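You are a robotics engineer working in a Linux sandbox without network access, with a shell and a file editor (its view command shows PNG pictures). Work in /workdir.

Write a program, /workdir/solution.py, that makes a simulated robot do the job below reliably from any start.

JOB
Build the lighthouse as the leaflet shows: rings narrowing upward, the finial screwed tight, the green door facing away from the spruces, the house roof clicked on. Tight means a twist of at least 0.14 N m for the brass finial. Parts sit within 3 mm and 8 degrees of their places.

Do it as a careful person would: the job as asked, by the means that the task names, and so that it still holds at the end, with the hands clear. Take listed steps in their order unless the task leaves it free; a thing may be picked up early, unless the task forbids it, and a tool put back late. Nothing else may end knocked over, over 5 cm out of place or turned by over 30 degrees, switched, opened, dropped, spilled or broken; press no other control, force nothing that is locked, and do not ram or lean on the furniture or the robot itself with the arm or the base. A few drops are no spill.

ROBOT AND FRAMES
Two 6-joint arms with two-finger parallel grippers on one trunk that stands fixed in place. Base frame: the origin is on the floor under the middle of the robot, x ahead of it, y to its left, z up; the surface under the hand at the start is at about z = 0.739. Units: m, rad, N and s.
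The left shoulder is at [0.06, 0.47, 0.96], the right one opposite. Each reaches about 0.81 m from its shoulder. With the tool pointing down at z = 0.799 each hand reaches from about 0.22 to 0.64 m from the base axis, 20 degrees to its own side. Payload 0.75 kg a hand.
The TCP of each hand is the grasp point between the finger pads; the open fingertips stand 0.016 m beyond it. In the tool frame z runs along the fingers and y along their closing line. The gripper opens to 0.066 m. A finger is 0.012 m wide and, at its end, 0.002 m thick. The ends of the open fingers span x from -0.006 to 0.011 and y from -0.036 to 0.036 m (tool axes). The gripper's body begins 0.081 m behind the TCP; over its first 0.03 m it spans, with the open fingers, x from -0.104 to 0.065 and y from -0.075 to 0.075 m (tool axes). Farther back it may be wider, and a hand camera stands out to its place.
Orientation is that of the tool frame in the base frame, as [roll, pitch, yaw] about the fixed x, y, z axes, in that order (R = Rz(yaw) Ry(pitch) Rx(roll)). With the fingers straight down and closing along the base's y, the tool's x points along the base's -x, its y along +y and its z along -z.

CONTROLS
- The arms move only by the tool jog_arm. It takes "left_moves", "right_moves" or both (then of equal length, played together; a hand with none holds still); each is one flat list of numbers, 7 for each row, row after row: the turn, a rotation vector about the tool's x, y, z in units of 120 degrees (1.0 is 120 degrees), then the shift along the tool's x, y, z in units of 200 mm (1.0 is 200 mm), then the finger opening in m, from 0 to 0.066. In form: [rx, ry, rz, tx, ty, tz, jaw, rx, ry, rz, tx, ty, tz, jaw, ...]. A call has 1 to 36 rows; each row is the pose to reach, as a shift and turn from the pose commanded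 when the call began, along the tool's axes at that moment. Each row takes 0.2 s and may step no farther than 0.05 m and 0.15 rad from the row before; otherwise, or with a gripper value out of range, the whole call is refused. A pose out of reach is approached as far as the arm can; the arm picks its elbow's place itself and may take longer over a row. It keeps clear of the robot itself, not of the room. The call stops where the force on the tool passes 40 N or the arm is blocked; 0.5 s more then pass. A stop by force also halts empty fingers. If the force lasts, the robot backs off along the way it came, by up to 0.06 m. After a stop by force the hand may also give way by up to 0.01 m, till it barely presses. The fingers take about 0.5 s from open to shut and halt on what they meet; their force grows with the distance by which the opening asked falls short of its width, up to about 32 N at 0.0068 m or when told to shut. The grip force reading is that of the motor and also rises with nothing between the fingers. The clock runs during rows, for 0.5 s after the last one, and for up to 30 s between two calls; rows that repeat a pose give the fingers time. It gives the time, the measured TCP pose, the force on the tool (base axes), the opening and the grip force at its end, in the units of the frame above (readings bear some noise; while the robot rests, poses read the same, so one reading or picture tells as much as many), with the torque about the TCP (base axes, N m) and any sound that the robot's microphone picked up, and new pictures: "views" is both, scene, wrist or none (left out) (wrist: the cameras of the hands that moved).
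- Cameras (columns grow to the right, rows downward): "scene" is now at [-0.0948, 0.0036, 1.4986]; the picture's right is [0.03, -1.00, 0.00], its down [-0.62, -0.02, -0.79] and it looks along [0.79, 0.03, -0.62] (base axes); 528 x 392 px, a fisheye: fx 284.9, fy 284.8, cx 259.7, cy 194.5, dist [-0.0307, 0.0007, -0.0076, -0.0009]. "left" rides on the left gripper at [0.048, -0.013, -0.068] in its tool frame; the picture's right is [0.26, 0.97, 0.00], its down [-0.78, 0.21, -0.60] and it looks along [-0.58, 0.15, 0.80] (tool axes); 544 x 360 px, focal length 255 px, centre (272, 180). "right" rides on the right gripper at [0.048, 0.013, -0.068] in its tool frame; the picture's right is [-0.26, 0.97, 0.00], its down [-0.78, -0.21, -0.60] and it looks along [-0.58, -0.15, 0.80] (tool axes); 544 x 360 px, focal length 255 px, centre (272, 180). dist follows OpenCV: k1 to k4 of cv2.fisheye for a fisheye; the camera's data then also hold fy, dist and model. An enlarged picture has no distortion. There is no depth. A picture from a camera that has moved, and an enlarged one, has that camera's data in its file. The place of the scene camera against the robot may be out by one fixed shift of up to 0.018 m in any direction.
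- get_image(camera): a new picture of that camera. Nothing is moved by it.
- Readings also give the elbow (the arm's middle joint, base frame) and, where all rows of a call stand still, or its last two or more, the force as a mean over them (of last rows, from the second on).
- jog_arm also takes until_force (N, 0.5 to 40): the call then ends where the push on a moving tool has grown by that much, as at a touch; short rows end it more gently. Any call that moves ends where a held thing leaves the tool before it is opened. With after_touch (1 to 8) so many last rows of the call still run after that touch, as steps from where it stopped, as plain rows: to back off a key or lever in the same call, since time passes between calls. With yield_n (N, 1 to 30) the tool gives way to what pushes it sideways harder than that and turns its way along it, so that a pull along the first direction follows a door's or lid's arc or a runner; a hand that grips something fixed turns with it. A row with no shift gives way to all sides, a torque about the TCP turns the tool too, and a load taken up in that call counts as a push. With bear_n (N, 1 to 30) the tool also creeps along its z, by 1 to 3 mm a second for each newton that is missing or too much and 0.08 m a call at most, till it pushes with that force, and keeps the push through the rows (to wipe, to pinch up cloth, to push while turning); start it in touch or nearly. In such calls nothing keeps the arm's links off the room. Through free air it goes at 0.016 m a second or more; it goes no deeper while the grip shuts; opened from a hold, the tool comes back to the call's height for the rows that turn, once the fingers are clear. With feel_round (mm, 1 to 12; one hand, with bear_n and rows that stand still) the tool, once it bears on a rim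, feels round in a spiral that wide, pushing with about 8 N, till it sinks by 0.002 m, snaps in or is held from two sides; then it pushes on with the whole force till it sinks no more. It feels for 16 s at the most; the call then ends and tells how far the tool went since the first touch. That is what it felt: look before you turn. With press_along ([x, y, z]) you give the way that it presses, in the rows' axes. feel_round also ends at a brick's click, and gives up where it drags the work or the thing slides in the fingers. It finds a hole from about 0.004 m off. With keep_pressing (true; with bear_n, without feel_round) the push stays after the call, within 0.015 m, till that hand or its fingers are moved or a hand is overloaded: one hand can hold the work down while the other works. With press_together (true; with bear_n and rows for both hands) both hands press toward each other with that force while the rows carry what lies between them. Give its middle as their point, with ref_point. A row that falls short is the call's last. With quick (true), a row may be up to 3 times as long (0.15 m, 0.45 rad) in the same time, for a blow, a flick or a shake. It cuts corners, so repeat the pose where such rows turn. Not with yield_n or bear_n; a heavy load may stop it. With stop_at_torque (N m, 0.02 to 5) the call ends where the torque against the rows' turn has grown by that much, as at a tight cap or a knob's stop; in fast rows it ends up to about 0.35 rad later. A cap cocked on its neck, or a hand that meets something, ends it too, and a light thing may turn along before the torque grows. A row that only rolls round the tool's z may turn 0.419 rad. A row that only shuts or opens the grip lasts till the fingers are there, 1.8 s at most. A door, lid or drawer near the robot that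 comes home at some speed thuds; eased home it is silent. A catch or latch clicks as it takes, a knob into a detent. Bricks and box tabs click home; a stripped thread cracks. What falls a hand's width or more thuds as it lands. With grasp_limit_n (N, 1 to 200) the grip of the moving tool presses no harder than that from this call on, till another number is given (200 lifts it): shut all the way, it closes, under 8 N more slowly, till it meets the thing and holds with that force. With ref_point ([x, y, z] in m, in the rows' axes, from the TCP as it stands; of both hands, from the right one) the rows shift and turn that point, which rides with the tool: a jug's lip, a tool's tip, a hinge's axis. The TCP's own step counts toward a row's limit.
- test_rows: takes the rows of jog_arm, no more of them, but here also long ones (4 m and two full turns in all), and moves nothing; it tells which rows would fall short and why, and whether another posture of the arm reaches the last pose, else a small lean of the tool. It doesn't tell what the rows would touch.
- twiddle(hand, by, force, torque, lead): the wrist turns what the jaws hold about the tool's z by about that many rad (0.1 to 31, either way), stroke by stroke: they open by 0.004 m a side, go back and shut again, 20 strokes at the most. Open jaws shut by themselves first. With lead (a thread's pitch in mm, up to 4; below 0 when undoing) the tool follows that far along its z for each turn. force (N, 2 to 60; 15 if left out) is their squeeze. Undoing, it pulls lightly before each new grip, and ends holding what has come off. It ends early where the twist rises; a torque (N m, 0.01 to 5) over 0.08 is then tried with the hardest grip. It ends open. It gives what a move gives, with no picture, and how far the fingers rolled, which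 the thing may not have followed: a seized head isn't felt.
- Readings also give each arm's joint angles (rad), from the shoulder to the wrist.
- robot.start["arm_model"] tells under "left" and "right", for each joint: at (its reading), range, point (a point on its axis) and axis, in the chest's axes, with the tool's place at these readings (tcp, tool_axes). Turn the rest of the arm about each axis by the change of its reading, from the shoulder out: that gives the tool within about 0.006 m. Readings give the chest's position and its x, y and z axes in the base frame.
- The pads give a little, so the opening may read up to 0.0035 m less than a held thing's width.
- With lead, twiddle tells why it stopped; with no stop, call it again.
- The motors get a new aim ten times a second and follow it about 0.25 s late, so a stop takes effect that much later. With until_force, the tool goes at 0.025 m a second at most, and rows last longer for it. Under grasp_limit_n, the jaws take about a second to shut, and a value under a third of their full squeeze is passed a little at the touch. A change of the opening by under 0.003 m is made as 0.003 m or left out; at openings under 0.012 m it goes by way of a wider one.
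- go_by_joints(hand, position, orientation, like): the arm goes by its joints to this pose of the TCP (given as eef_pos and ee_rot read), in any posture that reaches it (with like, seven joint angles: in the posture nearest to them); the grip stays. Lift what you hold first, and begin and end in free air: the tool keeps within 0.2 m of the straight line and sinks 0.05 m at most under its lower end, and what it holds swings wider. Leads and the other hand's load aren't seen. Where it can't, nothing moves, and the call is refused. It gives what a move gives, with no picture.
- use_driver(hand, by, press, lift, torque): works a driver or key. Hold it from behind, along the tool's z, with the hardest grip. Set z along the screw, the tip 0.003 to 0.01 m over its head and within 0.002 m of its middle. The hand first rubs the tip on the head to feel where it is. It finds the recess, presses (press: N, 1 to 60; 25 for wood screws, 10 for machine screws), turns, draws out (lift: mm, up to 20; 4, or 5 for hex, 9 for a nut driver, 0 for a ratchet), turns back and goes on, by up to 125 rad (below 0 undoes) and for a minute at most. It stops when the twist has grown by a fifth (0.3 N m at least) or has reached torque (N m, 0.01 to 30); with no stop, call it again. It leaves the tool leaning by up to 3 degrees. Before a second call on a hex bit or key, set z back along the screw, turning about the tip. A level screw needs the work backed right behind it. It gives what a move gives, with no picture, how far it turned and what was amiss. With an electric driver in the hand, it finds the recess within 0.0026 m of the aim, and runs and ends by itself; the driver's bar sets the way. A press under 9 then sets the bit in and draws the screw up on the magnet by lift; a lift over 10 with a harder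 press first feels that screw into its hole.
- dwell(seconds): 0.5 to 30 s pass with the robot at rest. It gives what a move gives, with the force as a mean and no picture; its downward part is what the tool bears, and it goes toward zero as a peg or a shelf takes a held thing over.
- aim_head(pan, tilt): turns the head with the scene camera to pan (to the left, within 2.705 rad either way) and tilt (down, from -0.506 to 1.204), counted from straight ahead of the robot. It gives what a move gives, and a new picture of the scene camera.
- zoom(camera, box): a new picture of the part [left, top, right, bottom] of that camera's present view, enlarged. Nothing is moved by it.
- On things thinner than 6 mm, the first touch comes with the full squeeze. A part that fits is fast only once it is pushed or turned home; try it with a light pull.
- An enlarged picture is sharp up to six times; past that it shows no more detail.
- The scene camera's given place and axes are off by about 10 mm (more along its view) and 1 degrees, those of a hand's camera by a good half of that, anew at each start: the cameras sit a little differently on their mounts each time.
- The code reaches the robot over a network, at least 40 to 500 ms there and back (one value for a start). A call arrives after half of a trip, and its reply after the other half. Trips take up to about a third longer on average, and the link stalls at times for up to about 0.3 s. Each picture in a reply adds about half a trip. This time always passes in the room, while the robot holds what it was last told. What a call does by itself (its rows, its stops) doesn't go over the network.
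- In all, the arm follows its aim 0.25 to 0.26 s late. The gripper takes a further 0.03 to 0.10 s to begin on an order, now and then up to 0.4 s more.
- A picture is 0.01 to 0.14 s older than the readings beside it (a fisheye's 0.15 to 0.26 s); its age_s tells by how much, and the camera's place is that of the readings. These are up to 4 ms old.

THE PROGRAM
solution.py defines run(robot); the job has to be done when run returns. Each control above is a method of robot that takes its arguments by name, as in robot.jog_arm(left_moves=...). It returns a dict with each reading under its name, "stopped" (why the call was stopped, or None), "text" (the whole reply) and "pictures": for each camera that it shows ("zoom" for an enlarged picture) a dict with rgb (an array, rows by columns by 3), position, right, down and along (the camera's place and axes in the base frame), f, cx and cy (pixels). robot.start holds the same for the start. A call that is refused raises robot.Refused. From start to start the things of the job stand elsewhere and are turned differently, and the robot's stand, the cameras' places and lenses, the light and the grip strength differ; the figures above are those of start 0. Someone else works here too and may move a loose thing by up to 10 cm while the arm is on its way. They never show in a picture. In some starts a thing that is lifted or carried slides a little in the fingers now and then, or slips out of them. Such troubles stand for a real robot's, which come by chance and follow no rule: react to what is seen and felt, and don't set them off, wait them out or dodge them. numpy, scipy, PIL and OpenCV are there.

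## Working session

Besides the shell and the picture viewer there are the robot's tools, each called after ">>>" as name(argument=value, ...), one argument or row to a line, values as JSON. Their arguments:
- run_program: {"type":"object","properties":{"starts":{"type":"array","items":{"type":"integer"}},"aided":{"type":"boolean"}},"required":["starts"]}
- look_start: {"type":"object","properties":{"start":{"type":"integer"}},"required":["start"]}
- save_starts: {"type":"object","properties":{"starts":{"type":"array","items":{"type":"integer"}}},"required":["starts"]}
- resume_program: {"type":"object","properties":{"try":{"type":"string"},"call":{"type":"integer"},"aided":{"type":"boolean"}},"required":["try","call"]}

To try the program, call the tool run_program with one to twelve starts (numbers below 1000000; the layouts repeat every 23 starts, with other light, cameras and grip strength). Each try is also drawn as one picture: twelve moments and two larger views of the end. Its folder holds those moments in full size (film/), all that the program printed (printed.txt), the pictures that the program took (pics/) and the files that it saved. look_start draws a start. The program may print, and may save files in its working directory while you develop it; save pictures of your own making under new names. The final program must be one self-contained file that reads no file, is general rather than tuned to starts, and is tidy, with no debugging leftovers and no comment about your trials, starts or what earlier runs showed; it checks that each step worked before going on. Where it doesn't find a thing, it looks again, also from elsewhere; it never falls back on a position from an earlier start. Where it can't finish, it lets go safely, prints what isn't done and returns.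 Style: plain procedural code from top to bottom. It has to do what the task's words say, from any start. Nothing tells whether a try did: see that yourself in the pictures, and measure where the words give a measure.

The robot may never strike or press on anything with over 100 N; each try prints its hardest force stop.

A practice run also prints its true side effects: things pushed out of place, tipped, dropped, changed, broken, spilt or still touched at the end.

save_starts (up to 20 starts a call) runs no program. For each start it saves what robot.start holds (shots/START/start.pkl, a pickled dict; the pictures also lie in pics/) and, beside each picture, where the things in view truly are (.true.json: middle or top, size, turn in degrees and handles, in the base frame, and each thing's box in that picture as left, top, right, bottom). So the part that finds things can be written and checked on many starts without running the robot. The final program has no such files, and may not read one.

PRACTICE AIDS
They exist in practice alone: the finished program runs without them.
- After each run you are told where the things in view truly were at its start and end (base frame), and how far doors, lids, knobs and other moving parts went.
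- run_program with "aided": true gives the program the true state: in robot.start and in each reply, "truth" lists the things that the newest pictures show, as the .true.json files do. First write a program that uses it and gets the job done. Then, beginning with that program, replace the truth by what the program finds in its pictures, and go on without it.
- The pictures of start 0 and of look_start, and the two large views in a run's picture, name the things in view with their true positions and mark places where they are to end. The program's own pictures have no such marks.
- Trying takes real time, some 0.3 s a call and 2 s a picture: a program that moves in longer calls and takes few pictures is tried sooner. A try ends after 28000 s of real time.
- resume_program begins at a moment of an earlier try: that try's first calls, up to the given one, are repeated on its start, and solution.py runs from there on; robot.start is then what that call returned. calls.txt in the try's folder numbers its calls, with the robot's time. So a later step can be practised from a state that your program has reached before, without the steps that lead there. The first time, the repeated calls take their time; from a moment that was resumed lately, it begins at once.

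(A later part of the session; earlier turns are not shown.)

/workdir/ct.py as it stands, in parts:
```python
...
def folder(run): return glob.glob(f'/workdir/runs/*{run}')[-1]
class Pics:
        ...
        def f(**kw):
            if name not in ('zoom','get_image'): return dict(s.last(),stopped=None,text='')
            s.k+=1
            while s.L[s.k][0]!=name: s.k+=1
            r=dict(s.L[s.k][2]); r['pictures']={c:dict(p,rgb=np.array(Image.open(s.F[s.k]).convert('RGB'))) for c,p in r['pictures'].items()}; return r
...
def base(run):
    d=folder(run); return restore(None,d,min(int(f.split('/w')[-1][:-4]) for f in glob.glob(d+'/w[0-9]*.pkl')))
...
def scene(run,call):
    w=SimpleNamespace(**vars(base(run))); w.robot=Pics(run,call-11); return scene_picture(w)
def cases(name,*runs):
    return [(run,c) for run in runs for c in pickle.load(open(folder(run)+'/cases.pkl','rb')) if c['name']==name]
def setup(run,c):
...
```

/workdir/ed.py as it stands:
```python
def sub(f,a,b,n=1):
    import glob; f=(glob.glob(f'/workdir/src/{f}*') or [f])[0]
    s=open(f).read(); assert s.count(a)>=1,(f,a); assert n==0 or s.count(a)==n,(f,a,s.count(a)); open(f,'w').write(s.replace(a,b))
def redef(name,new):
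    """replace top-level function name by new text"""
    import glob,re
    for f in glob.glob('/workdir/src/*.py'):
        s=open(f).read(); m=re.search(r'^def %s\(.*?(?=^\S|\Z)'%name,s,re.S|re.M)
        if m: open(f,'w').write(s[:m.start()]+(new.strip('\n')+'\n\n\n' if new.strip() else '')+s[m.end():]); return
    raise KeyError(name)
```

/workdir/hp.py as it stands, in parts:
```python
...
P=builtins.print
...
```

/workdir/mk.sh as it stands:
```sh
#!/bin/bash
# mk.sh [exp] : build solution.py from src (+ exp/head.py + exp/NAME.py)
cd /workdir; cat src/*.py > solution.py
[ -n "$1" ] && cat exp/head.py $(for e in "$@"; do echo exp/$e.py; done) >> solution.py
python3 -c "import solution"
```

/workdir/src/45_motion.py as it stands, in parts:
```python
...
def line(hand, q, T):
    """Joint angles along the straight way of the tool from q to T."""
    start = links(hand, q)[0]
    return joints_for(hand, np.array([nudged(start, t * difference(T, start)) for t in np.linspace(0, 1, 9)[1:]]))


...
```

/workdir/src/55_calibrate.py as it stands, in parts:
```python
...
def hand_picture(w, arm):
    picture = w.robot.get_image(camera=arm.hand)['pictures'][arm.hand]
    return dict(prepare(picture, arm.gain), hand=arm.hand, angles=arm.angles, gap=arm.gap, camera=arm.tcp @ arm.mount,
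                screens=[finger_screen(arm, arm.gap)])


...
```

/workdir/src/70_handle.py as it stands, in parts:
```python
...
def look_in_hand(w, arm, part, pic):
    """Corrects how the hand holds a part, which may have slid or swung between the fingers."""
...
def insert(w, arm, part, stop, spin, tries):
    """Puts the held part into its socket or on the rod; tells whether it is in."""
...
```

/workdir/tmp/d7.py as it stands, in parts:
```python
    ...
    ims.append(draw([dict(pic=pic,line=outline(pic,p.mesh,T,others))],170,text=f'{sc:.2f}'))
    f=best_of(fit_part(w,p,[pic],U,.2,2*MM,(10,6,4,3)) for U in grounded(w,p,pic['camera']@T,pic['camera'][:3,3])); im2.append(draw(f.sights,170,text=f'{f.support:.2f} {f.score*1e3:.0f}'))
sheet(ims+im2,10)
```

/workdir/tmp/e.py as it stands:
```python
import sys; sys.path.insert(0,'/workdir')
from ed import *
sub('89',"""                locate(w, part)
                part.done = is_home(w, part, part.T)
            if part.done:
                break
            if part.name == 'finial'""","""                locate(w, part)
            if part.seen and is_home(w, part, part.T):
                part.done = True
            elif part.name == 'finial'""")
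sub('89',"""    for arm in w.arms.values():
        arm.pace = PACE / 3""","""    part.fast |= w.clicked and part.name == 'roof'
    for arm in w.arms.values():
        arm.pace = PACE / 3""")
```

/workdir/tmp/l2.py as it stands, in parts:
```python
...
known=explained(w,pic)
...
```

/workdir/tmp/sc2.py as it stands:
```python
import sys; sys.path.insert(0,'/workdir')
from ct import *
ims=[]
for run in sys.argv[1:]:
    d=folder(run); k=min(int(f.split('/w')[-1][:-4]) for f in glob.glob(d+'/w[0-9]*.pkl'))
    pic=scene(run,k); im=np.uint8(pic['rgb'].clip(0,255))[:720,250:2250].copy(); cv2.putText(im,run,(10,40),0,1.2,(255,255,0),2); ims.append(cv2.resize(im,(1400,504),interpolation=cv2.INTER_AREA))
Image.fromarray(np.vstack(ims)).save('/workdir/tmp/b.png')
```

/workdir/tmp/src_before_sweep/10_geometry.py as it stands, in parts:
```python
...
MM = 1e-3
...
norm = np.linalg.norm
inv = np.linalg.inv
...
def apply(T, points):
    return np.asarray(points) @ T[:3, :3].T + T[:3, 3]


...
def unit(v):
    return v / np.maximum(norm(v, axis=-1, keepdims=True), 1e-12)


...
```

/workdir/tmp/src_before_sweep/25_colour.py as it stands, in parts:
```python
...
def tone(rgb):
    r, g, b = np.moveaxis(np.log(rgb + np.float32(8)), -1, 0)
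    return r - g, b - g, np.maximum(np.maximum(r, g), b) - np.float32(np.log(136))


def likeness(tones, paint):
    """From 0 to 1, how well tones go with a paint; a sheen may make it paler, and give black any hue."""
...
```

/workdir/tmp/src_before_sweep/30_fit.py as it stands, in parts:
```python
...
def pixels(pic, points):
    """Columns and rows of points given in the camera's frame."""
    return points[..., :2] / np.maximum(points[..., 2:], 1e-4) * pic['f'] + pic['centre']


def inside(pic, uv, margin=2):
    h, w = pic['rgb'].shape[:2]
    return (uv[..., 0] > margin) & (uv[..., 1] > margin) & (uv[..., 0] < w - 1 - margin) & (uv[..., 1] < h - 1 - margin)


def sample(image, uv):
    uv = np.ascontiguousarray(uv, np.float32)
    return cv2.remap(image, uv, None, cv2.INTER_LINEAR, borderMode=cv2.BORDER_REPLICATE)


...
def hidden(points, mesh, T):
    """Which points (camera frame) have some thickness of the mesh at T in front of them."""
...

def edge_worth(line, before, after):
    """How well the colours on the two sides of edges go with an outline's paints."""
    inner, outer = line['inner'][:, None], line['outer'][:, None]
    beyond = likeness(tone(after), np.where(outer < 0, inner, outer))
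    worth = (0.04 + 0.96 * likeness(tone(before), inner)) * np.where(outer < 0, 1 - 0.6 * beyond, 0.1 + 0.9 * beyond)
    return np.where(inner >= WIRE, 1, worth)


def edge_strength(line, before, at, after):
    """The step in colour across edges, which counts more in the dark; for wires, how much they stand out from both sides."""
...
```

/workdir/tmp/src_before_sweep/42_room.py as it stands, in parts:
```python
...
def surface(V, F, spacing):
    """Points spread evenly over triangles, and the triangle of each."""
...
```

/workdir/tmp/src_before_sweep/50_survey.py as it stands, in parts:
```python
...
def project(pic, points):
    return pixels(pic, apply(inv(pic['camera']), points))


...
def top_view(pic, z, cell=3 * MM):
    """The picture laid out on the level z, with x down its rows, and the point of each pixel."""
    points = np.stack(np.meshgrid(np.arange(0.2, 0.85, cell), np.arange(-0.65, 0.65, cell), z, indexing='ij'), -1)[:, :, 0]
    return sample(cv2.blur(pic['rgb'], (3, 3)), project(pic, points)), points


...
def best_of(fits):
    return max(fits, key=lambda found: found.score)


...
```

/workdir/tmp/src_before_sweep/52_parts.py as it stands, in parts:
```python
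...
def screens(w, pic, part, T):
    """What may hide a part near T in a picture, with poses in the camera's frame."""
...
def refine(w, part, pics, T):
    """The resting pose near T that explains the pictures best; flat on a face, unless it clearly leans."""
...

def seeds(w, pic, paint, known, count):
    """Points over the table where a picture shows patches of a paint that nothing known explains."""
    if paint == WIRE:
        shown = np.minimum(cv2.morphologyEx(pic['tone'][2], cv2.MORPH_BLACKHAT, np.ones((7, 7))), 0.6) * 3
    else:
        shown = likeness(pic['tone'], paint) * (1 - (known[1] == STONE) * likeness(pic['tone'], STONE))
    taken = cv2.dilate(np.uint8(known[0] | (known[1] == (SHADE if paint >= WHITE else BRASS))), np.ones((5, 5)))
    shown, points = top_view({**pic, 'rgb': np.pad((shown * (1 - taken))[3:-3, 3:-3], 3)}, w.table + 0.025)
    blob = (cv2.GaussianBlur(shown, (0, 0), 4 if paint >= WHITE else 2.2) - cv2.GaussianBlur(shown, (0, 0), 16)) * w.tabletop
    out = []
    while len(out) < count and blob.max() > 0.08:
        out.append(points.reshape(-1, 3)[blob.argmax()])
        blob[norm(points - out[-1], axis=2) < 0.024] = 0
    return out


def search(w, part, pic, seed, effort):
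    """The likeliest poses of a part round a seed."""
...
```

```bash
cd /workdir && cat src/75_screw.py src/89_world.py; cat tmp/l2.py; cat ct.py; ls runs | tail -30
```

```text
# ---------------------------------------------------------------- screwing the finial tight

SEATED, TIGHT, AMPLE = 0.14, 0.2, 0.29  # N m, as the wrist reads a twist together with its own friction
LEAD = 0.2 * MM  # by which the hand sinks for each rad
MOST_TURNS = 20


def stroke_for(w, part):
    """The arm, the tool's first pose and the angle of the best stroke round the finial's place: long, with the fingers leaning little."""
    room, best = obstacles(w, part), (0,)
    for arm, lean in itertools.product(w.arms.values(), np.arange(0, 61, 7.5) * DEG):
        T = tool(goal_of(w, part)[:3, 3] + 7 * MM * Z, np.arange(0, 360, 15) * DEG, lean) @ pose(p=np.array([-3.5, 0, -13]) * MM)
        q = joints_for(arm.hand, shifted(T, 0.008 * Z))
        good = (leeway(q) > 0.1) & (clearance(w, room, arm.hand, q, 0.036) > 4 * MM)
        linked = good & np.roll(good, 1) & (np.abs(q - np.roll(q, 1, 0)).max(1) < 0.9)
        steps = np.cumprod([np.roll(linked, k) for k in range(20)], 0).sum(0)
        worth = (steps.max() - 2) * np.exp(-lean) * (1 + 0.01 * q[0, 2])
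        if worth > best[0]:
            best = worth, arm, T[steps.argmax()], steps.max() * 15 * DEG
    if best[0] == 0:
        raise Mishap('no hand can turn it')
    return best[1:]


def swing(w, arm, axis, angle, sink):
    """Turns the tool clockwise about the upright line through a point while it sinks."""
    share = np.linspace(0, 1, 25)
    poses = pose(about(2, -angle * share), axis - np.outer(share ** 0.5, sink * Z)) @ shifted(links(arm.hand, arm.aim)[0], -axis)
    drive(w, arm, joints_for(arm.hand, poses), 0.043)


def straddle(w, arm, part, T):
    """Brings the open fingers round the finial, where the hand sees the tower; T is their pose, counted from there."""
    known = goal_of(w, part)[:3, 3]
    axis = apply(look_at_seat(w, arm, part, hand_picture(w, arm), part).change, known)
    place_ledge(w, shifted(w.ledge, (axis - known) * [1, 1, 0]))
    for _ in range(8):
        if norm(((arm.tcp - T)[:3, 3] - axis) * [1, 1, 0.6]) > 1.2 * MM:
            move(w, arm, shifted(T, axis))
    return axis


def stroke(w, arm, part, T, force, angles):
    """Grips the finial, turns it by one angle after another until the twist is ample, lets go and turns back; returns the greatest twist."""
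    axis, twist, turned = straddle(w, arm, part, T), 0, 0
    grip(w, arm, 0.0, force)
    if arm.gap < 0.01:
        part.T = None
        raise Mishap('it is not on the stud')
    arm.aim = arm.q
    for angle in angles:
        if twist < AMPLE:
            swing(w, arm, axis, angle, angle * LEAD)
            twist, turned = max(twist, arm.torque[2]), turned + angle
    w.turns += turned / (2 * np.pi)
    relax(w, arm)
    grip(w, arm, arm.release)
    swing(w, arm, axis, -turned, 0)
    return twist


def tighten(w, part):
    """Runs the finial down with a grip that slips before the thread is harmed, and nips it up with the full grip; returns the arm."""
    if w.turns >= MOST_TURNS:
        raise Mishap('it does not get tight')
    arm, T, angle = stroke_for(w, part)
    park(w, other_arm(w, arm))
    arm.jaw = arm.release = 0.036
    travel(w, arm, np.clip(joints_for(arm.hand, shifted(T, 0.008 * Z - 0.025 * T[:3, 2])), LOWEST, HIGHEST))
    part.T, part.fast = goal_of(w, part), False
    T = shifted(T, -part.T[:3, 3])
    while not part.fast and w.turns < MOST_TURNS:
        if stroke(w, arm, part, T, 20, [angle - 30 * DEG, 15 * DEG, 15 * DEG]) > SEATED:
            part.fast = stroke(w, arm, part, T, 200, [7.5 * DEG] * 7) > TIGHT
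    let_go(w, arm, arm.release)
    return arm


# ---------------------------------------------------------------- the job


def new_world(robot):
    w = SimpleNamespace(robot=robot, arms={hand: new_arm(hand, robot.start) for hand in HANDS}, table=0.739, furniture=None, parts=[],
                        clicked=False, turns=0, tows=0, lens=robot.start['pictures']['scene'])
    note(w, robot.start)
    return w


def recover(w, part):
    """Gently sets down or lets go of what a hand still holds, and takes both arms out of the way."""
    for arm in w.arms.values():
        arm.pace = PACE / 3
        for attempt in range(4):
            try:
                note(w, w.robot.dwell(seconds=0.5))
                if arm.held is not None and arm.gap > 4 * MM and attempt < 2 and not is_threaded(w, part, arm.tcp @ arm.held):
                    put(w, arm, part, None)
                elif arm.jaw == 0:
                    let_go(w, arm, arm.release)
                park(w, arm)
                break
            except (Mishap, w.robot.Refused) as trouble:
                print(f'{arm.hand} arm: {trouble}')
        arm.pace = PACE
    watch_ledge(w)


def work_at(w, part):
    """Brings a part one stage nearer to sitting in its place."""
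    if part.T is None:
        locate(w, part)
    if part.seen and is_home(w, part, part.T):
        part.done = True
    elif part.name == 'roof' and sits(part, part.T, goal_of(w, part), 4.5 * MM, 10 * DEG):
        confirm(w, press_on(w, part), part)
    elif part.name == 'finial' and sits(part, part.T, goal_of(w, part), 0.015, np.inf):
        confirm(w, tighten(w, part), part)
    elif part.blocked and is_hemmed_in(w, part):
        sweep(w, part)
    else:
        arm, stop = take(w, part)
        if put(w, arm, part, stop).seat is part and part.fast:
            confirm(w, arm, part)


def next_part(w):
    """The part that is due; where the order is free, one that could not be grasped waits for the others."""
    due = [part for part in w.parts if not part.done and part.tries < 12 and (part.base is None or part.base.done)]
    return min([part for part in due if part.name in ANY_ORDER] or due[:1], key=lambda part: part.blocked, default=None)


def build(w):
    """Mounts the parts that are not yet in place, in their order, and then looks the model over."""
    for part in w.parts:
        part.tries = 0
    while part := next_part(w):
        try:
            if tow := w.tows < 8 and tow_for(w):
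                fetch_ledge(w, *tow)
            else:
                part.tries += 1
                work_at(w, part)
        except (Mishap, w.robot.Refused) as trouble:
            print(f'{part.name}: {trouble}')
            recover(w, part)
    watch_ledge(w)
    review(w, scene_picture(w))


def run(robot):
    w = new_world(robot)
    for _ in range(3):
        try:
            if not w.parts:
                get_bearings(w)
            if not all(part.done for part in w.parts):
                build(w)
        except (Mishap, robot.Refused) as trouble:
            print(trouble)
    left = [part.name for part in w.parts if not part.done] if w.parts else ['all parts']
    print('Not in place or not fast: ' + ', '.join(left) if left else 'The lighthouse is built.')


import sys,resource; sys.path.insert(0,'/workdir')
from ct import *
run=sys.argv[1]; d=folder(run); k=min(int(f.split('/w')[-1][:-4]) for f in glob.glob(d+'/w[0-9]*.pkl'))
w=base(run); pic=scene(run,k); pic['tone']=tone(pic['rgb'])
known=explained(w,pic)
for p in w.parts:
    if p.T is None:
      for paint in p.paints:
        ss=seeds(w,pic,paint,known,6); P(p.name,paint,np.round(ss,3).tolist())
        for s in [np.array([*eval(sys.argv[2]),w.table+.02])]:
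            for e in (0,2):
                fs=search(w,p,pic,s,e); P(np.round(s,3).tolist(),e,[(round(float(f.support),2),round(float(f.score)*1e3),is_new(w,pic,known,p,f.T)) for f in fs][:4])
# offline cases: for run,c in cases(name,*runs): w,arm,part=setup(run,c)
from hp import *
import functools
cv2.setNumThreads(1)
NAMES={'tower plinth':'plinth','railed gallery':'gallery','amber lens':'lens','lantern window':'window','lantern dome':'dome','keeper house':'house','brick chimney':'chimney','oil shed':'shed','toy spruce':'spruce'}
fl=functools.cache(files)
def folder(run): return glob.glob(f'/workdir/runs/*{run}')[-1]
class Pics:
    class Refused(Exception): pass
    def __init__(s,run,k): s.F,s.L=fl(run); s.k=k
    def last(s): return next(l[2] for l in s.L[s.k::-1] if 'left_eef_pos' in l[2])
    def __getattr__(s,name):
        def f(**kw):
            if name not in ('zoom','get_image'): return dict(s.last(),stopped=None,text='')
            s.k+=1
            while s.L[s.k][0]!=name: s.k+=1
            r=dict(s.L[s.k][2]); r['pictures']={c:dict(p,rgb=np.array(Image.open(s.F[s.k]).convert('RGB'))) for c,p in r['pictures'].items()}; return r
        return f
@functools.cache
def base(run):
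    d=folder(run); return restore(None,d,min(int(f.split('/w')[-1][:-4]) for f in glob.glob(d+'/w[0-9]*.pkl')))
@functools.lru_cache(4)
def scene(run,call):
    w=SimpleNamespace(**vars(base(run))); w.robot=Pics(run,call-11); return scene_picture(w)
def cases(name,*runs):
    return [(run,c) for run in runs for c in pickle.load(open(folder(run)+'/cases.pkl','rb')) if c['name']==name]
def setup(run,c):
    b=base(run); w=SimpleNamespace(**vars(b)); w.arms={h:SimpleNamespace(**vars(a)) for h,a in b.arms.items()}
    w.parts=[SimpleNamespace(**{**vars(p),**s,'missed':list(s['missed']),'seen':[]}) for p,s in zip(b.parts,c['parts'])]
    for p in w.parts:
        if p.base: p.base=w.parts[[q is p.base for q in b.parts].index(True)]
    part=w.parts[c['part']]; part.seen=[scene(run,k) for k in c['parts'][c['part']]['seen'] if k and c['name'] in ('inspect',)]
    w.ledge,w.mats=c['ledge'],list(c['mats']); w.robot=Pics(run,c['call']); note(w,w.robot.last())
    if c['name'] in ('take','locate'): w.furniture=furniture(w)
    for h,a in w.arms.items(): a.held=c['held'][h]
    return w,w.arms.get(c['hand']),part
def truths(run,call):
    out={}
    for l in fl(run)[1][:call+1]:
        if l[2]['pictures']:
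            now={}
            for t in l[2].get('truth') or []: now.setdefault(NAMES.get(t['name'],t['name']),[]).append(t)
            out.update(now)
    return out
def error(run,call,w,part,T):
    """position error in the ledge's terms, tilt error, yaw error"""
    tr=truths(run,call); led=tr['granite ledge'][0]
    if part.name not in tr: return None
    off=apply(w.ledge,(LEDGE['V'].min(0)*[1,1,0]+LEDGE['V'].max(0))/2)-led['centre']
    c=apply(T,(part.shell.min(0)+part.shell.max(0))/2)-off; t=min(tr[part.name],key=lambda t:norm(c-t['centre'])); d=(c-t['centre'])/MM
    if part.name=='spruce' and norm(d)>25: return None
    n=360/len(part.turns); yaw=(np.arctan2(T[1,0],T[0,0])/DEG-t['yaw']+n/2)%n-n/2
    return np.array([*d,np.arccos(np.clip(T[2,2],-1,1))/DEG-t['tilt'],yaw*(not part.round and t['tilt']<30)])
def show(n=48,cols=8,name='/workdir/tmp/a.png'):
    ims=[cv2.imdecode(j,1) for _,t,j in S.IMS][:n]; sheet(ims,min(cols,len(ims)),name)
021_start10
021_start11
021_start8
022_start1
023_start1
024_start1
025_start1
026_start1
027_start24
027_start26
027_start29
027_start33
028_start12
028_start13
028_start14
028_start15
028_start16
028_start17
028_start18
028_start19
028_start20
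028_start21
028_start22
029_start18
030_start37
030_start40
030_start41
030_start43
030_start44
030_start45
```

```bash
cd /workdir && python3 tmp/sc2.py 030_start40 >/dev/null 2>&1; sed -n 1,166p src/22_kit.py | grep -n -i -E "gallery|paints|BLACK|WIRE" | cut -c1-220; cat tmp/det2.py; cat tmp/RUNS2
```

```text
51:    return join(walls, *doors, prism([(-14, 24), (14, 24), (14, 26.7), (0, 37), (-14, 26.7)], 31, BLACK))
64:    bars = [lathe([(0, 2), (0.1, 2), (0.1, 26), (0, 26)], WIRE, 16.8 * about_z[:2], 3)
80:                        (15.7, 45.7), (12.5, 55.3), (5.7, 59.4), (0, 59.4)], [WOOD] * 3 + [WHITE] * 4 + [BLACK] + [BRASS] * 5, n=24),
86:    'chimney': block([(0, 0, 0), (11.7, 11.7, 0), (11.7, 11.7, 34), (7.1, 7.1, 34), (0, 0, 34)], [BRICK] * 3 + [BLACK]),
89:    'gallery': join(tube([(51.4, 0), (53, 8)], [BLACK, DARK] * 2), hoop(51, 13.4), hoop(51, 18.4)),
96:BLURRED = {**MESHES, 'gallery': lathe([(0, 0), (53, 0), (53, 19.5), (0, 19.5)], [BLACK, DARK, BLACK])}
119:    ('gallery', ROD, DECK + 138, 0, ROUND, [(Y, 53, 6, 0)]),
152:        paints=np.flatnonzero(np.bincount(mesh['paint'], area * ~np.isin(mesh['paint'], (SHEEN, DARK, GLASS))) > 0.25 * area.sum()),
# head detection on the mosaic of a run, against truth
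import sys,time,resource; sys.path.insert(0,'/workdir')
from ct import *
run=sys.argv[1]; d=folder(run); k=min(int(f.split('/w')[-1][:-4]) for f in glob.glob(d+'/w[0-9]*.pkl'))
w=base(run); pic=scene(run,k); old=[(p.name,p.T) for p in w.parts]; w.parts=new_kit(w.size); t=time.time(); S.find_parts(w,pic); out=[]
for q in w.parts:
    if q.T is None: out.append(f'{q.name} MISSING'); continue
    e=error(run,k,w,q,q.T) if 'truth' in fl(run)[1][0][2] else None
    if e is not None and (norm(e[:3])>6 or 12<abs(e[3]) and not (abs(e[3])>168 and q.name in ('lens',)) or abs(e[4])>6): out.append(f'{q.name} {np.round(e).astype(int).tolist()}')
    if e is None and min([norm((T-q.T)[:3,3]) for n,T in old if n==q.name and T is not None]+[1])>.004: out.append(f'{q.name} changed')
    if q.found.support<.72: out.append(f'({q.name} {q.found.support:.2f})')
P(run,f'{time.time()-t:.0f}s {resource.getrusage(0).ru_maxrss//1024}MB mean {np.mean([q.found.support for q in w.parts if q.T is not None]):.3f}',*out)
028_start12 028_start13 028_start14 028_start15 028_start16 028_start17 028_start19 028_start20 028_start21 028_start22 029_start18 019_start0 019_start3 019_start5 019_start7 020_start2 020_start4 020_start6 020_start9 021_start1 021_start8 021_start10 021_start11 027_start33 027_start24 027_start26 027_start29 030_start37 030_start40 030_start41 030_start43 030_start44 030_start45 
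```

View /workdir/tmp/b.png

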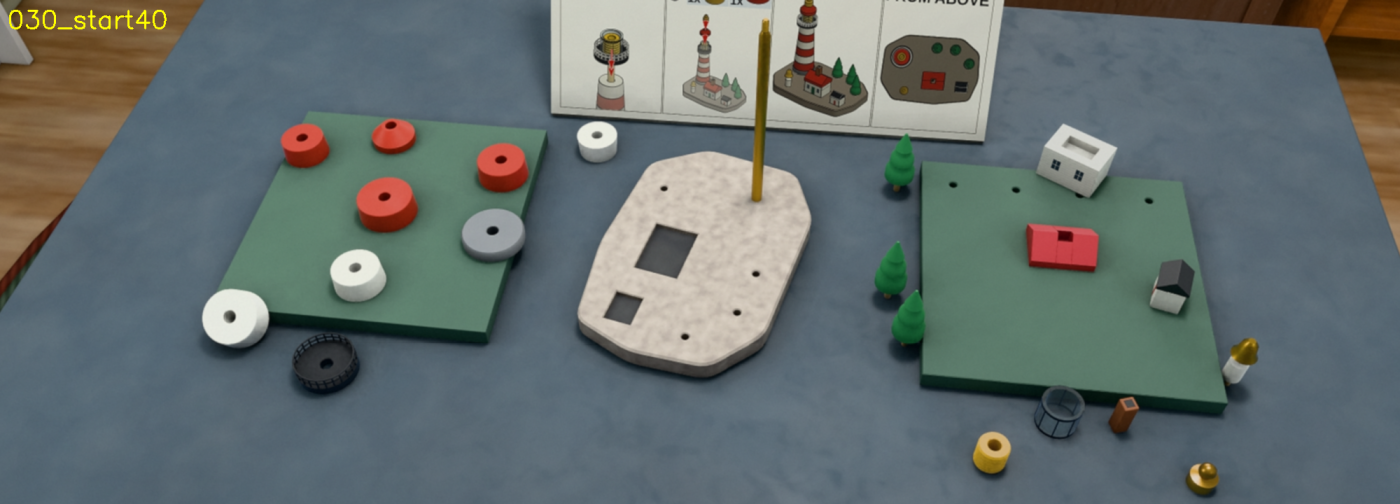

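```bash
cd /workdir && cat tmp/col2.py; cat tmp/col1.py; sed -n 1,20p src/22_kit.py | cut -c1-200; grep -n "RED, " src/*.py | head -3; grep -n "BLACK" src/*.py | cut -c1-170
```

```text
import sys; sys.path.insert(0,'/workdir')
from ct import *
D={os.path.basename(f)[:-4]:pickle.load(open(f,'rb')) for f in glob.glob(f'/workdir/tmp/{sys.argv[1]}/*.pkl')}
names='RED GREEN BRASS AMBER BRICK WOOD BARK WHITE GREY BLACK STONE SHADE MAT SHEEN DARK'.split(); N={getattr(S,n):n for n in names}
for key in sorted({k for d in D.values() for k in d}):
    R={r:d[key] for r,d in D.items() if key in d and len(d[key])>15}
    if not R: continue
    lo=np.array([np.percentile(v,25,axis=0) for v in R.values()]); hi=np.array([np.percentile(v,75,axis=0) for v in R.values()])
    al={r:likeness(v.T,key[0]).mean() for r,v in R.items()}; worst=sorted(al,key=al.get)[:2]
    P(f'{N[key[0]]:6s}{key[1]:10s}',*[f'{lo[:,k].min():5.2f}..{hi[:,k].max():5.2f} ({PAINT[key[0],k,0]:5.2f},{PAINT[key[0],k,1]:5.2f}) |' for k in range(3)],f'med {np.median(list(al.values())):.2f}',*[f'{r[9:]}:{al[r]:.2f}' for r in worst])
# tones of paints on found parts in the head mosaics -> tmp/col/RUN.pkl
import sys; sys.path.insert(0,'/workdir')
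from ct import *
run=sys.argv[1]; d=folder(run); k=min(int(f.split('/w')[-1][:-4]) for f in glob.glob(d+'/w[0-9]*.pkl'))
w=base(run); pic=scene(run,k); C=inv(pic['camera']); out={}
def take(name,mesh,T,others):
    points, face = surface(mesh['V'], mesh['F'], 2 * MM); Pp = apply(T, points)
    area = -((unit(mesh['N'][face] @ T[:3, :3].T)) * unit(Pp)).sum(1)
    seen = (area > 0.3) & inside(pic, pixels(pic, Pp)) & (mesh['paint'][face] < WIRE)
    for other, U in [(mesh, T), *others]: seen[seen] = ~hidden(Pp[seen], other, U)
    if not seen.any(): return
    t=np.array(tone(sample(pic['rgb'], pixels(pic, Pp[None, seen]))[0])).T; pa=mesh['paint'][face[seen]]
    for p in set(pa): out.setdefault((int(p),name),[]).append(t[pa==p])
for p in w.parts:
    if p.T is not None: take('ring' if 'ring' in p.name else p.name,p.mesh,C@p.T,screens(w,pic,p,p.T))
things=[(p.mesh,C@p.T) for p in w.parts if p.T is not None]
take('ledge',LEDGE,C@w.ledge,things)
for m in w.mats: take('mat',PAD,C@m,things)
os.makedirs('/workdir/tmp/col',exist_ok=True); pickle.dump({k:np.concatenate(v) for k,v in out.items()},open(f'/workdir/tmp/col/{run}.pkl','wb'))
# ---------------------------------------------------------------- the kit, in mm at full size

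USUAL_SIZE = 0.96
DECK, ROD_STEP, ROD_TOP, POCKET_DEPTH, MAT_THICKNESS = 22.6, 216.6, 227, 5, 18
ROD, BELL_HOLE, HOUSE_POCKET, SHED_POCKET = (-79, 31.4), (-63, -56.6), (11, -26.6), (87, -38.6)
SPRUCE_HOLES = [(11, 59.4), (59, 57.4), (99, 23.4)]


def ledge_mesh():
    corners = [(-125.3, 57.6), (-128.7, -33.2), (-93.1, -82.4), (18.5, -88.4), (111.4, -74.7), (128.8, -17.4),
               (123.1, 51.2), (74.9, 87.4), (-70.4, 89.5)]
    levels = [(0, 0, 3.8), (1, 0, 3.8), (1, 0, DECK - 2.5), (1, 1.75, DECK), (0, 0, DECK)]
    slab = loft([np.insert(k * rounded(corners, 20, inset), 2, z, 1) for k, inset, z in levels], [SHADE, SHADE, STONE, STONE])
    holes = [lathe([(0, DECK), (8.5, DECK), (6.5, DECK - 1), (0, DECK - 1)], [STONE, STONE, DARK], at, 16)
             for at in [BELL_HOLE, *SPRUCE_HOLES]]
    floor = DECK - POCKET_DEPTH
    pockets = [block([(0, 0, DECK), (l + 2, w + 2, DECK), (l, w, DECK - 1), (l, w, floor), (0, 0, floor)],
                     [STONE, STONE, SHADE, SHADE], at) for l, w, at in ((57.6, 41.4, HOUSE_POCKET), (31.8, 25.5, SHED_POCKET))]
    return join(slab, MAST, *map(dent, holes + pockets))

src/20_mesh.py:3:(RED, GREEN, BRASS, AMBER, BRICK, WOOD, BARK, WHITE, GREY, BLACK, STONE, SHADE, MAT, SHEEN, DARK, WIRE, GLASS) = range(17)
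src/22_kit.py:70:    return tube([(54 - 2.8 * k, 0.3), (51.2 - 2.8 * k, 20.7)], (RED, WHITE)[k % 2])
src/20_mesh.py:3:(RED, GREEN, BRASS, AMBER, BRICK, WOOD, BARK, WHITE, GREY, BLACK, STONE, SHADE, MAT, SHEEN, DARK, WIRE, GLASS) = range(17)
src/22_kit.py:51:    return join(walls, *doors, prism([(-14, 24), (14, 24), (14, 26.7), (0, 37), (-14, 26.7)], 31, BLACK))
src/22_kit.py:80:                        (15.7, 45.7), (12.5, 55.3), (5.7, 59.4), (0, 59.4)], [WOOD] * 3 + [WHITE] * 4 + [BLACK] + [BRASS] * 5, n=24),
src/22_kit.py:86:    'chimney': block([(0, 0, 0), (11.7, 11.7, 0), (11.7, 11.7, 34), (7.1, 7.1, 34), (0, 0, 34)], [BRICK] * 3 + [BLACK]),
src/22_kit.py:89:    'gallery': join(tube([(51.4, 0), (53, 8)], [BLACK, DARK] * 2), hoop(51, 13.4), hoop(51, 18.4)),
src/22_kit.py:96:BLURRED = {**MESHES, 'gallery': lathe([(0, 0), (53, 0), (53, 19.5), (0, 19.5)], [BLACK, DARK, BLACK])}
src/25_colour.py:14:    BLACK: [(-0.15, 0.06), (-0.06, 0.09), (-3.0, -0.15)],
src/25_colour.py:37:    spread = 0.03 + 0.02 * np.exp(-1.5 * tones[2]) + ((paint == BLACK) & (tones[2] < -1.05))
src/52_parts.py:124:        shown = np.minimum(cv2.morphologyEx(pic['tone'][2], cv2.MORPH_BLACKHAT, np.ones((7, 7))), 0.6) * 3
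```

```bash
cd /workdir && cat tmp/reg.py; cat > tmp/g1.py <<'E'
import sys; sys.path.insert(0,'/workdir')
from ct import *
runs=[os.path.basename(d) for p in sys.argv[1].split(',') for d in sorted(glob.glob(f'/workdir/runs/{p}_*')) if os.path.exists(d+'/cases.pkl')]
def take(pic,mesh,T,others):
    points, face = surface(mesh['V'], mesh['F'], 2 * MM); Pp = apply(T, points)
    area = -((unit(mesh['N'][face] @ T[:3, :3].T)) * unit(Pp)).sum(1)
    seen = (area > 0.3) & inside(pic, pixels(pic, Pp)) & (mesh['paint'][face] == mesh['paint'].min())
    for other, U in [(mesh, T), *others]: seen[seen] = ~hidden(Pp[seen], other, U)
    if seen.sum()<5: return '-'
    t=np.array(tone(sample(pic['rgb'], pixels(pic, Pp[None, seen]))[0])).T
    return np.round(np.percentile(t[:,2],[10,50,90]),2).tolist()
for run in runs:
    out=[]
    for kind in ('inspect','look_in_hand'):
      for r,c in [x for x in cases(kind,run) if base(run).parts[x[1]['part']].name=='gallery'][:2]:
        w,arm,part=setup(r,c)
        if part.name!='gallery': continue
        if kind=='inspect':
            pic=hand_picture(w,arm); f=S.refine(w,part,[*part.seen,pic],part.T); T=f.T
        else:
            w.robot.k-=1; pic=hand_picture(w,arm); S.look_in_hand(w,arm,part,pic); T=arm.tcp@arm.held
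        out.append(f'{kind[0]} {take(pic,part.mesh,inv(pic["camera"])@T,screens(w,pic,part,T))}')
    P(run,*out)
E
time python3 tmp/g1.py 020,021,027,030 2>&1 | tail -22 | cut -c1-200
```

```text
import sys; sys.path.insert(0,'/workdir')
from ct import *
# reg.py kind runs(comma) names(comma|all) [thresh]
kind=sys.argv[1]; runs=[os.path.basename(os.path.dirname(f)) for r in sys.argv[2].split(',') for f in sorted(glob.glob(f'/workdir/runs/{r}*/cases.pkl'))]; names=sys.argv[3].split(',')
rows={}; last=[None]
def keep(name):
    f=getattr(S,name)
    def g(*a,**k): last[0]=f(*a,**k); return last[0]
    setattr(S,name,g)
keep('refine')
for run,c in cases(kind,*runs):
    name=base(run).parts[c['part']].name
    if names!=['all'] and not any(n in name for n in names): continue
    if run=='019_start3' and 488<c['call']<892: continue
    w,arm,part=setup(run,c); n=len(S.IMS); flag=''
    if kind=='inspect':
        try: S.inspect(w,arm,part)
        except Mishap: flag='LOST'
        T,sup=last[0].T,f'{last[0].support:.2f}'; low=last[0].support<.6
    elif kind=='look_in_hand':
        w.robot.k-=1; f=S.look_in_hand(w,arm,part,hand_picture(w,arm)); T=arm.tcp@arm.held; s=f.sights[0]['support']; sup=f'{s:.2f}'; low=s<.55
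    else:
        f=S.confirm(w,arm,part); T=f.T; sup='/'.join(f"{s['support']:.2f}" for s in f.sights)+f" d{np.round(apply(T-goal_of(w,part),part.middle)/MM,1)}"; flag='' if part.done else 'UNCONF'
        low=max(s['support'] for s in f.sights)<.72 or norm(apply(T-goal_of(w,part),part.middle))>1.8*MM
    e=error(run,w.robot.k,w,part,T); bad=flag or low or e is not None and (norm(e[:3])>4.5 or abs(e[3])>4 or abs(e[4])>4)
    rows.setdefault(name,[]).append(sup.split(' ')[0])
    if bad or len(sys.argv)>4: P(run[-7:],c['call'],name,sup,flag,None if e is None else np.round(e))
    else: del S.IMS[n:]
if names!=['all']:
    for k,v in rows.items(): P(k,*v)
if S.IMS: show(name=f'/workdir/tmp/{kind}.png')
020_start2 i [-0.81, -0.42, -0.09] l [-1.54, -0.96, -0.17] l [-1.64, -1.06, -0.28]
020_start4 i [-1.13, -0.71, -0.41] i [-1.45, -1.2, -1.05] l [-1.44, -0.73, -0.22] l [-1.61, -0.82, -0.23]
020_start6 i [-0.48, -0.1, 0.06] l [-0.98, -0.43, -0.15] l [-1.05, -0.48, -0.19]
020_start9 i [-0.86, -0.36, 0.03] i [-1.53, -1.21, -0.73] l [-1.63, -0.87, -0.07] l [-1.67, -1.11, -0.24]
021_start1 i [-0.62, -0.19, 0.1] i [-1.32, -1.03, -0.79] l [-1.21, -0.91, -0.53] l [-1.59, -1.02, -0.37]
021_start10 i [-1.26, -0.77, -0.32] l [-1.73, -0.98, -0.31] l [-1.8, -1.15, -0.5]
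021_start11 i [-1.18, -0.82, -0.47] l [-1.47, -0.49, 0.11] l [-1.41, -0.49, 0.11]
021_start8 i [-1.17, -0.55, -0.4] i [-1.53, -1.03, -0.86] l [-1.63, -0.66, -0.38] l [-1.71, -0.91, -0.67]
027_start24 i [-1.09, -0.53, -0.27] l [-1.65, -1.0, -0.33] l [-1.69, -1.08, -0.43]
027_start26 i [-1.09, -0.49, -0.15] l [-1.46, -0.72, -0.19] l [-1.44, -0.71, 0.08]
027_start29
027_start33 i [-1.39, -1.14, -0.89] l [-1.7, -0.92, -0.23] l [-1.74, -1.08, -0.42]
030_start37 i [-0.69, -0.25, -0.09] i [-1.12, -0.57, -0.38] l [-0.95, -0.33, -0.12] l [-1.06, -0.39, -0.2]
030_start40
030_start41 i [-1.16, -0.52, -0.15] l [-1.8, -0.82, -0.01] l [-1.78, -0.88, 0.03]
030_start43 i [-1.16, -0.56, -0.16] l [-1.67, -0.8, -0.03] l [-1.67, -0.8, -0.02]
030_start44 i [-1.24, -0.74, -0.4] l [-1.75, -1.28, -0.48] l [-1.89, -1.49, -0.63]
030_start45 i [-0.66, -0.23, -0.06] l [-1.08, -0.4, -0.04] l [-1.16, -0.5, -0.13]
real	0m53.931s
user	0m59.028s
sys	0m1.282s
```

```bash
cd /workdir && grep -n -A12 "^def top_view" src/50_survey.py; grep -n "tabletop" src/*.py | cut -c1-200; cat ed.py; cat par.sh; cat tmp/det2_b.txt | cut -c1-170
```

```text
36:def top_view(pic, z, cell=3 * MM):
37-    """The picture laid out on the level z, with x down its rows, and the point of each pixel."""
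38-    points = np.stack(np.meshgrid(np.arange(0.2, 0.85, cell), np.arange(-0.65, 0.65, cell), z, indexing='ij'), -1)[:, :, 0]
39-    return sample(cv2.blur(pic['rgb'], (3, 3)), project(pic, points)), points
40-
41-
42-def paint_map(pic, mesh, T, canvas=None):
43-    """The paint that a mesh at T shows at each pixel; 255 where it shows none."""
44-    canvas = np.full(pic['rgb'].shape[:2], 255, np.uint8) if canvas is None else canvas
45-    V = apply(T, mesh['V'])
46-    front = np.flatnonzero(((mesh['N'] @ T[:3, :3].T) * V[mesh['F'][:, 0]]).sum(1) < 0)
47-    corners = np.int32(np.clip(pixels(pic, V), -1e4, 1e4) * 16)[mesh['F']]
48-    for face in front:
src/50_survey.py:109:def find_tabletop(pic, leaflet):
src/50_survey.py:198:    w.tabletop = find_tabletop(pic, w.leaflet)
src/52_parts.py:129:    blob = (cv2.GaussianBlur(shown, (0, 0), 4 if paint >= WHITE else 2.2) - cv2.GaussianBlur(shown, (0, 0), 16)) * w.tabletop
src/55_calibrate.py:120:    w.tabletop = find_tabletop(scene, w.leaflet)
def sub(f,a,b,n=1):
    import glob; f=(glob.glob(f'/workdir/src/{f}*') or [f])[0]
    s=open(f).read(); assert s.count(a)>=1,(f,a); assert n==0 or s.count(a)==n,(f,a,s.count(a)); open(f,'w').write(s.replace(a,b))
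def redef(name,new):
    """replace top-level function name by new text"""
    import glob,re
    for f in glob.glob('/workdir/src/*.py'):
        s=open(f).read(); m=re.search(r'^def %s\(.*?(?=^\S|\Z)'%name,s,re.S|re.M)
        if m: open(f,'w').write(s[:m.start()]+(new.strip('\n')+'\n\n\n' if new.strip() else '')+s[m.end():]); return
    raise KeyError(name)
#!/bin/bash
# par.sh script args... : run script on each arg, two at a time
export OMP_NUM_THREADS=1 OPENBLAS_NUM_THREADS=1
s=$1; shift; printf '%s\n' "$@" | xargs -P2 -n1 python3 $s
019_start0 16s 408MB mean 0.887
019_start3 25s 421MB mean 0.894
019_start5 20s 413MB mean 0.906
019_start7 26s 412MB mean 0.898
020_start2 29s 410MB mean 0.900 bell post changed
020_start4 19s 409MB mean 0.895 spruce changed
020_start6 18s 411MB mean 0.899
020_start9 38s 404MB mean 0.885
021_start1 18s 415MB mean 0.883
021_start10 23s 430MB mean 0.901 house [0, -1, 0, 0, -180]
021_start11 21s 411MB mean 0.911
021_start8 20s 416MB mean 0.895
027_start24 24s 409MB mean 0.887
027_start26 21s 416MB mean 0.892
027_start29 17s 419MB mean 0.882 shed [-10, 4, 1, 4, 0] large red ring [-9, 0, 0, 5, 0] medium red ring [-16, 0, 0, 1, 0] small red ring [-21, -1, 0, 0, 0] small white ri
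027_start33 18s 410MB mean 0.893 house [0, -1, -1, 0, 180] roof changed
028_start12 14s 387MB mean 0.903
028_start13 24s 388MB mean 0.871
028_start14 22s 387MB mean 0.896 spruce [-4, 1, 4, 1, 0]
028_start15 18s 387MB mean 0.893
028_start16 28s 387MB mean 0.874 plinth [1, 0, -2, 176, 0]
028_start17 17s 387MB mean 0.885
028_start19 15s 387MB mean 0.891
028_start20 25s 387MB mean 0.882 bell post changed spruce changed shed [6, 0, -1, 0, 1] large white ring [-7, 1, 0, -1, 0] small red ring [-5, 5, 1, -1, 0]
028_start21 19s 387MB mean 0.896
028_start22 24s 387MB mean 0.886
029_start18 18s 387MB mean 0.906
```

```bash
cd /workdir && python3 - <<'E'
from ed import *
redef('edge_worth','''
def edge_worth(line, before, after):
    """How well the colours on the two sides of edges go with an outline's paints; black stands out from all that is lighter."""
    inner, outer, before, after = line['inner'][:, None], line['outer'][:, None], tone(before), tone(after)
    beyond = likeness(after, np.where(outer < 0, inner, outer))
    blends = (inner != BLACK) & (inner != DARK) | (after[2] < before[2] + 0.3)
    worth = (0.04 + 0.96 * likeness(before, inner)) * np.where(outer < 0, 1 - 0.6 * beyond * blends, 0.1 + 0.9 * beyond)
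    return np.where(inner >= WIRE, 1, worth)
''')
sub('52','''def seeds(w, pic, paint, known, count):''','''def unlike_table(w, pic):
    """From 0.3 to 1, how much each pixel of a picture differs from the usual tone of the tabletop."""
    tones = np.stack(pic['tone'], -1)
    flat, points = top_view({**pic, 'rgb': tones}, w.table)
    usual = np.median(flat[(w.tabletop > 0) & inside(pic, project(pic, points))], axis=0)
    return 1 - 0.7 / (1 + norm((tones - usual) / np.float32([0.05, 0.05, 0.3]), axis=2) ** 3)


def seeds(w, pic, paint, known, count):''')
sub('52','''(1 - (known[1] == STONE) * likeness(pic['tone'], STONE))''','''(1 - (known[1] == STONE) * likeness(pic['tone'], STONE)) * unlike_table(w, pic)''')
E
./mk.sh full; python3 tmp/l2.py 030_start40 .423,.318; python3 tmp/det2.py 030_start40
```

```text
gallery 9 [[0.416, 0.316, 0.757], [0.395, 0.304, 0.757], [0.437, 0.328, 0.757], [0.437, 0.304, 0.757], [0.416, 0.292, 0.757], [0.416, 0.34, 0.757]]
[0.423, 0.318, 0.752] 0 [(0.62, 82, np.True_)]
[0.423, 0.318, 0.752] 2 [(0.46, -9, np.True_), (0.78, 73, np.True_), (0.67, 72, np.True_), (0.76, 89, np.True_)]
030_start40 19s 425MB mean 0.882
```

```bash
cd /workdir && grep -n "def draw\|def sheet\|def keep_im\|IMS" exp/head.py dev.py hp.py | head; cat > tmp/g2.py <<'E'
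import sys; sys.path.insert(0,'/workdir')
from ct import *
run='030_start40'; d=folder(run); k=min(int(f.split('/w')[-1][:-4]) for f in glob.glob(d+'/w[0-9]*.pkl'))
w=base(run); pic=scene(run,k); pic['tone']=tone(pic['rgb']); p=[p for p in w.parts if p.name=='gallery'][0]
ims=[]
def crop(f):
    s=f.sights[-1]; uv=s['line']['uv']; c=uv.mean(0).astype(int); r=70; Z_=4
    im=np.clip(s['pic']['rgb'][c[1]-r:c[1]+r,c[0]-r:c[0]+r]*1.7,0,255).astype(np.uint8)[:,:,::-1]; im=cv2.resize(im,None,fx=Z_,fy=Z_,interpolation=cv2.INTER_CUBIC)
    for q,h in zip(uv,s['hit']): cv2.circle(im,tuple(np.int32((q-c+r+.5)*Z_).tolist()),2,(0,int(255*h),int(255*(1-h))),-1)
    cv2.putText(im,f'{f.support:.2f} {f.score*1e3:.0f}',(5,20),0,.7,(255,255,255)); ims.append(im); P(np.round(f.T[:3,2:].T,3).tolist())
for e in (0,2):
    fs=search(w,p,pic,np.array([.416,.316,.757]),e); f=best_of(fs); crop(f); crop(refine(w,p,[pic],f.T))
cv2.imwrite('/workdir/tmp/a.png',np.vstack([np.hstack(ims[:2]),np.hstack(ims[2:])]))
E
python3 tmp/g2.py
```

```text
exp/head.py:50:IMS = []
exp/head.py:61:        cv2.putText(im, f'{len(LOG) - 1} {text}', (3, 14), 0, 0.42, (255, 255, 0), 1, cv2.LINE_AA); IMS.append((len(LOG) - 1, text, cv2.imencode('.jpg', im)[1]))
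exp/head.py:130:        pickle.dump(LOG, open('log.pkl', 'wb')); pickle.dump(IMS, open('ims.pkl', 'wb')); pickle.dump(CASES, open('cases.pkl', 'wb')); TR.flush()
dev.py:6:def draw(sights, size=400, crop=True, text=''):
dev.py:19:def sheet(ims, cols, out='tmp/a.png'):
hp.py:30:def sheet(ims,cols,name='/workdir/tmp/a.png'):
[[-0.149, -0.13, 0.98], [0.423, 0.323, 0.729]]
[[0.0, 0.0, 1.0], [0.422, 0.322, 0.732]]
[[-0.224, -0.199, 0.954], [0.419, 0.321, 0.737]]
[[0.0, -0.0, 1.0], [0.422, 0.322, 0.732]]
```

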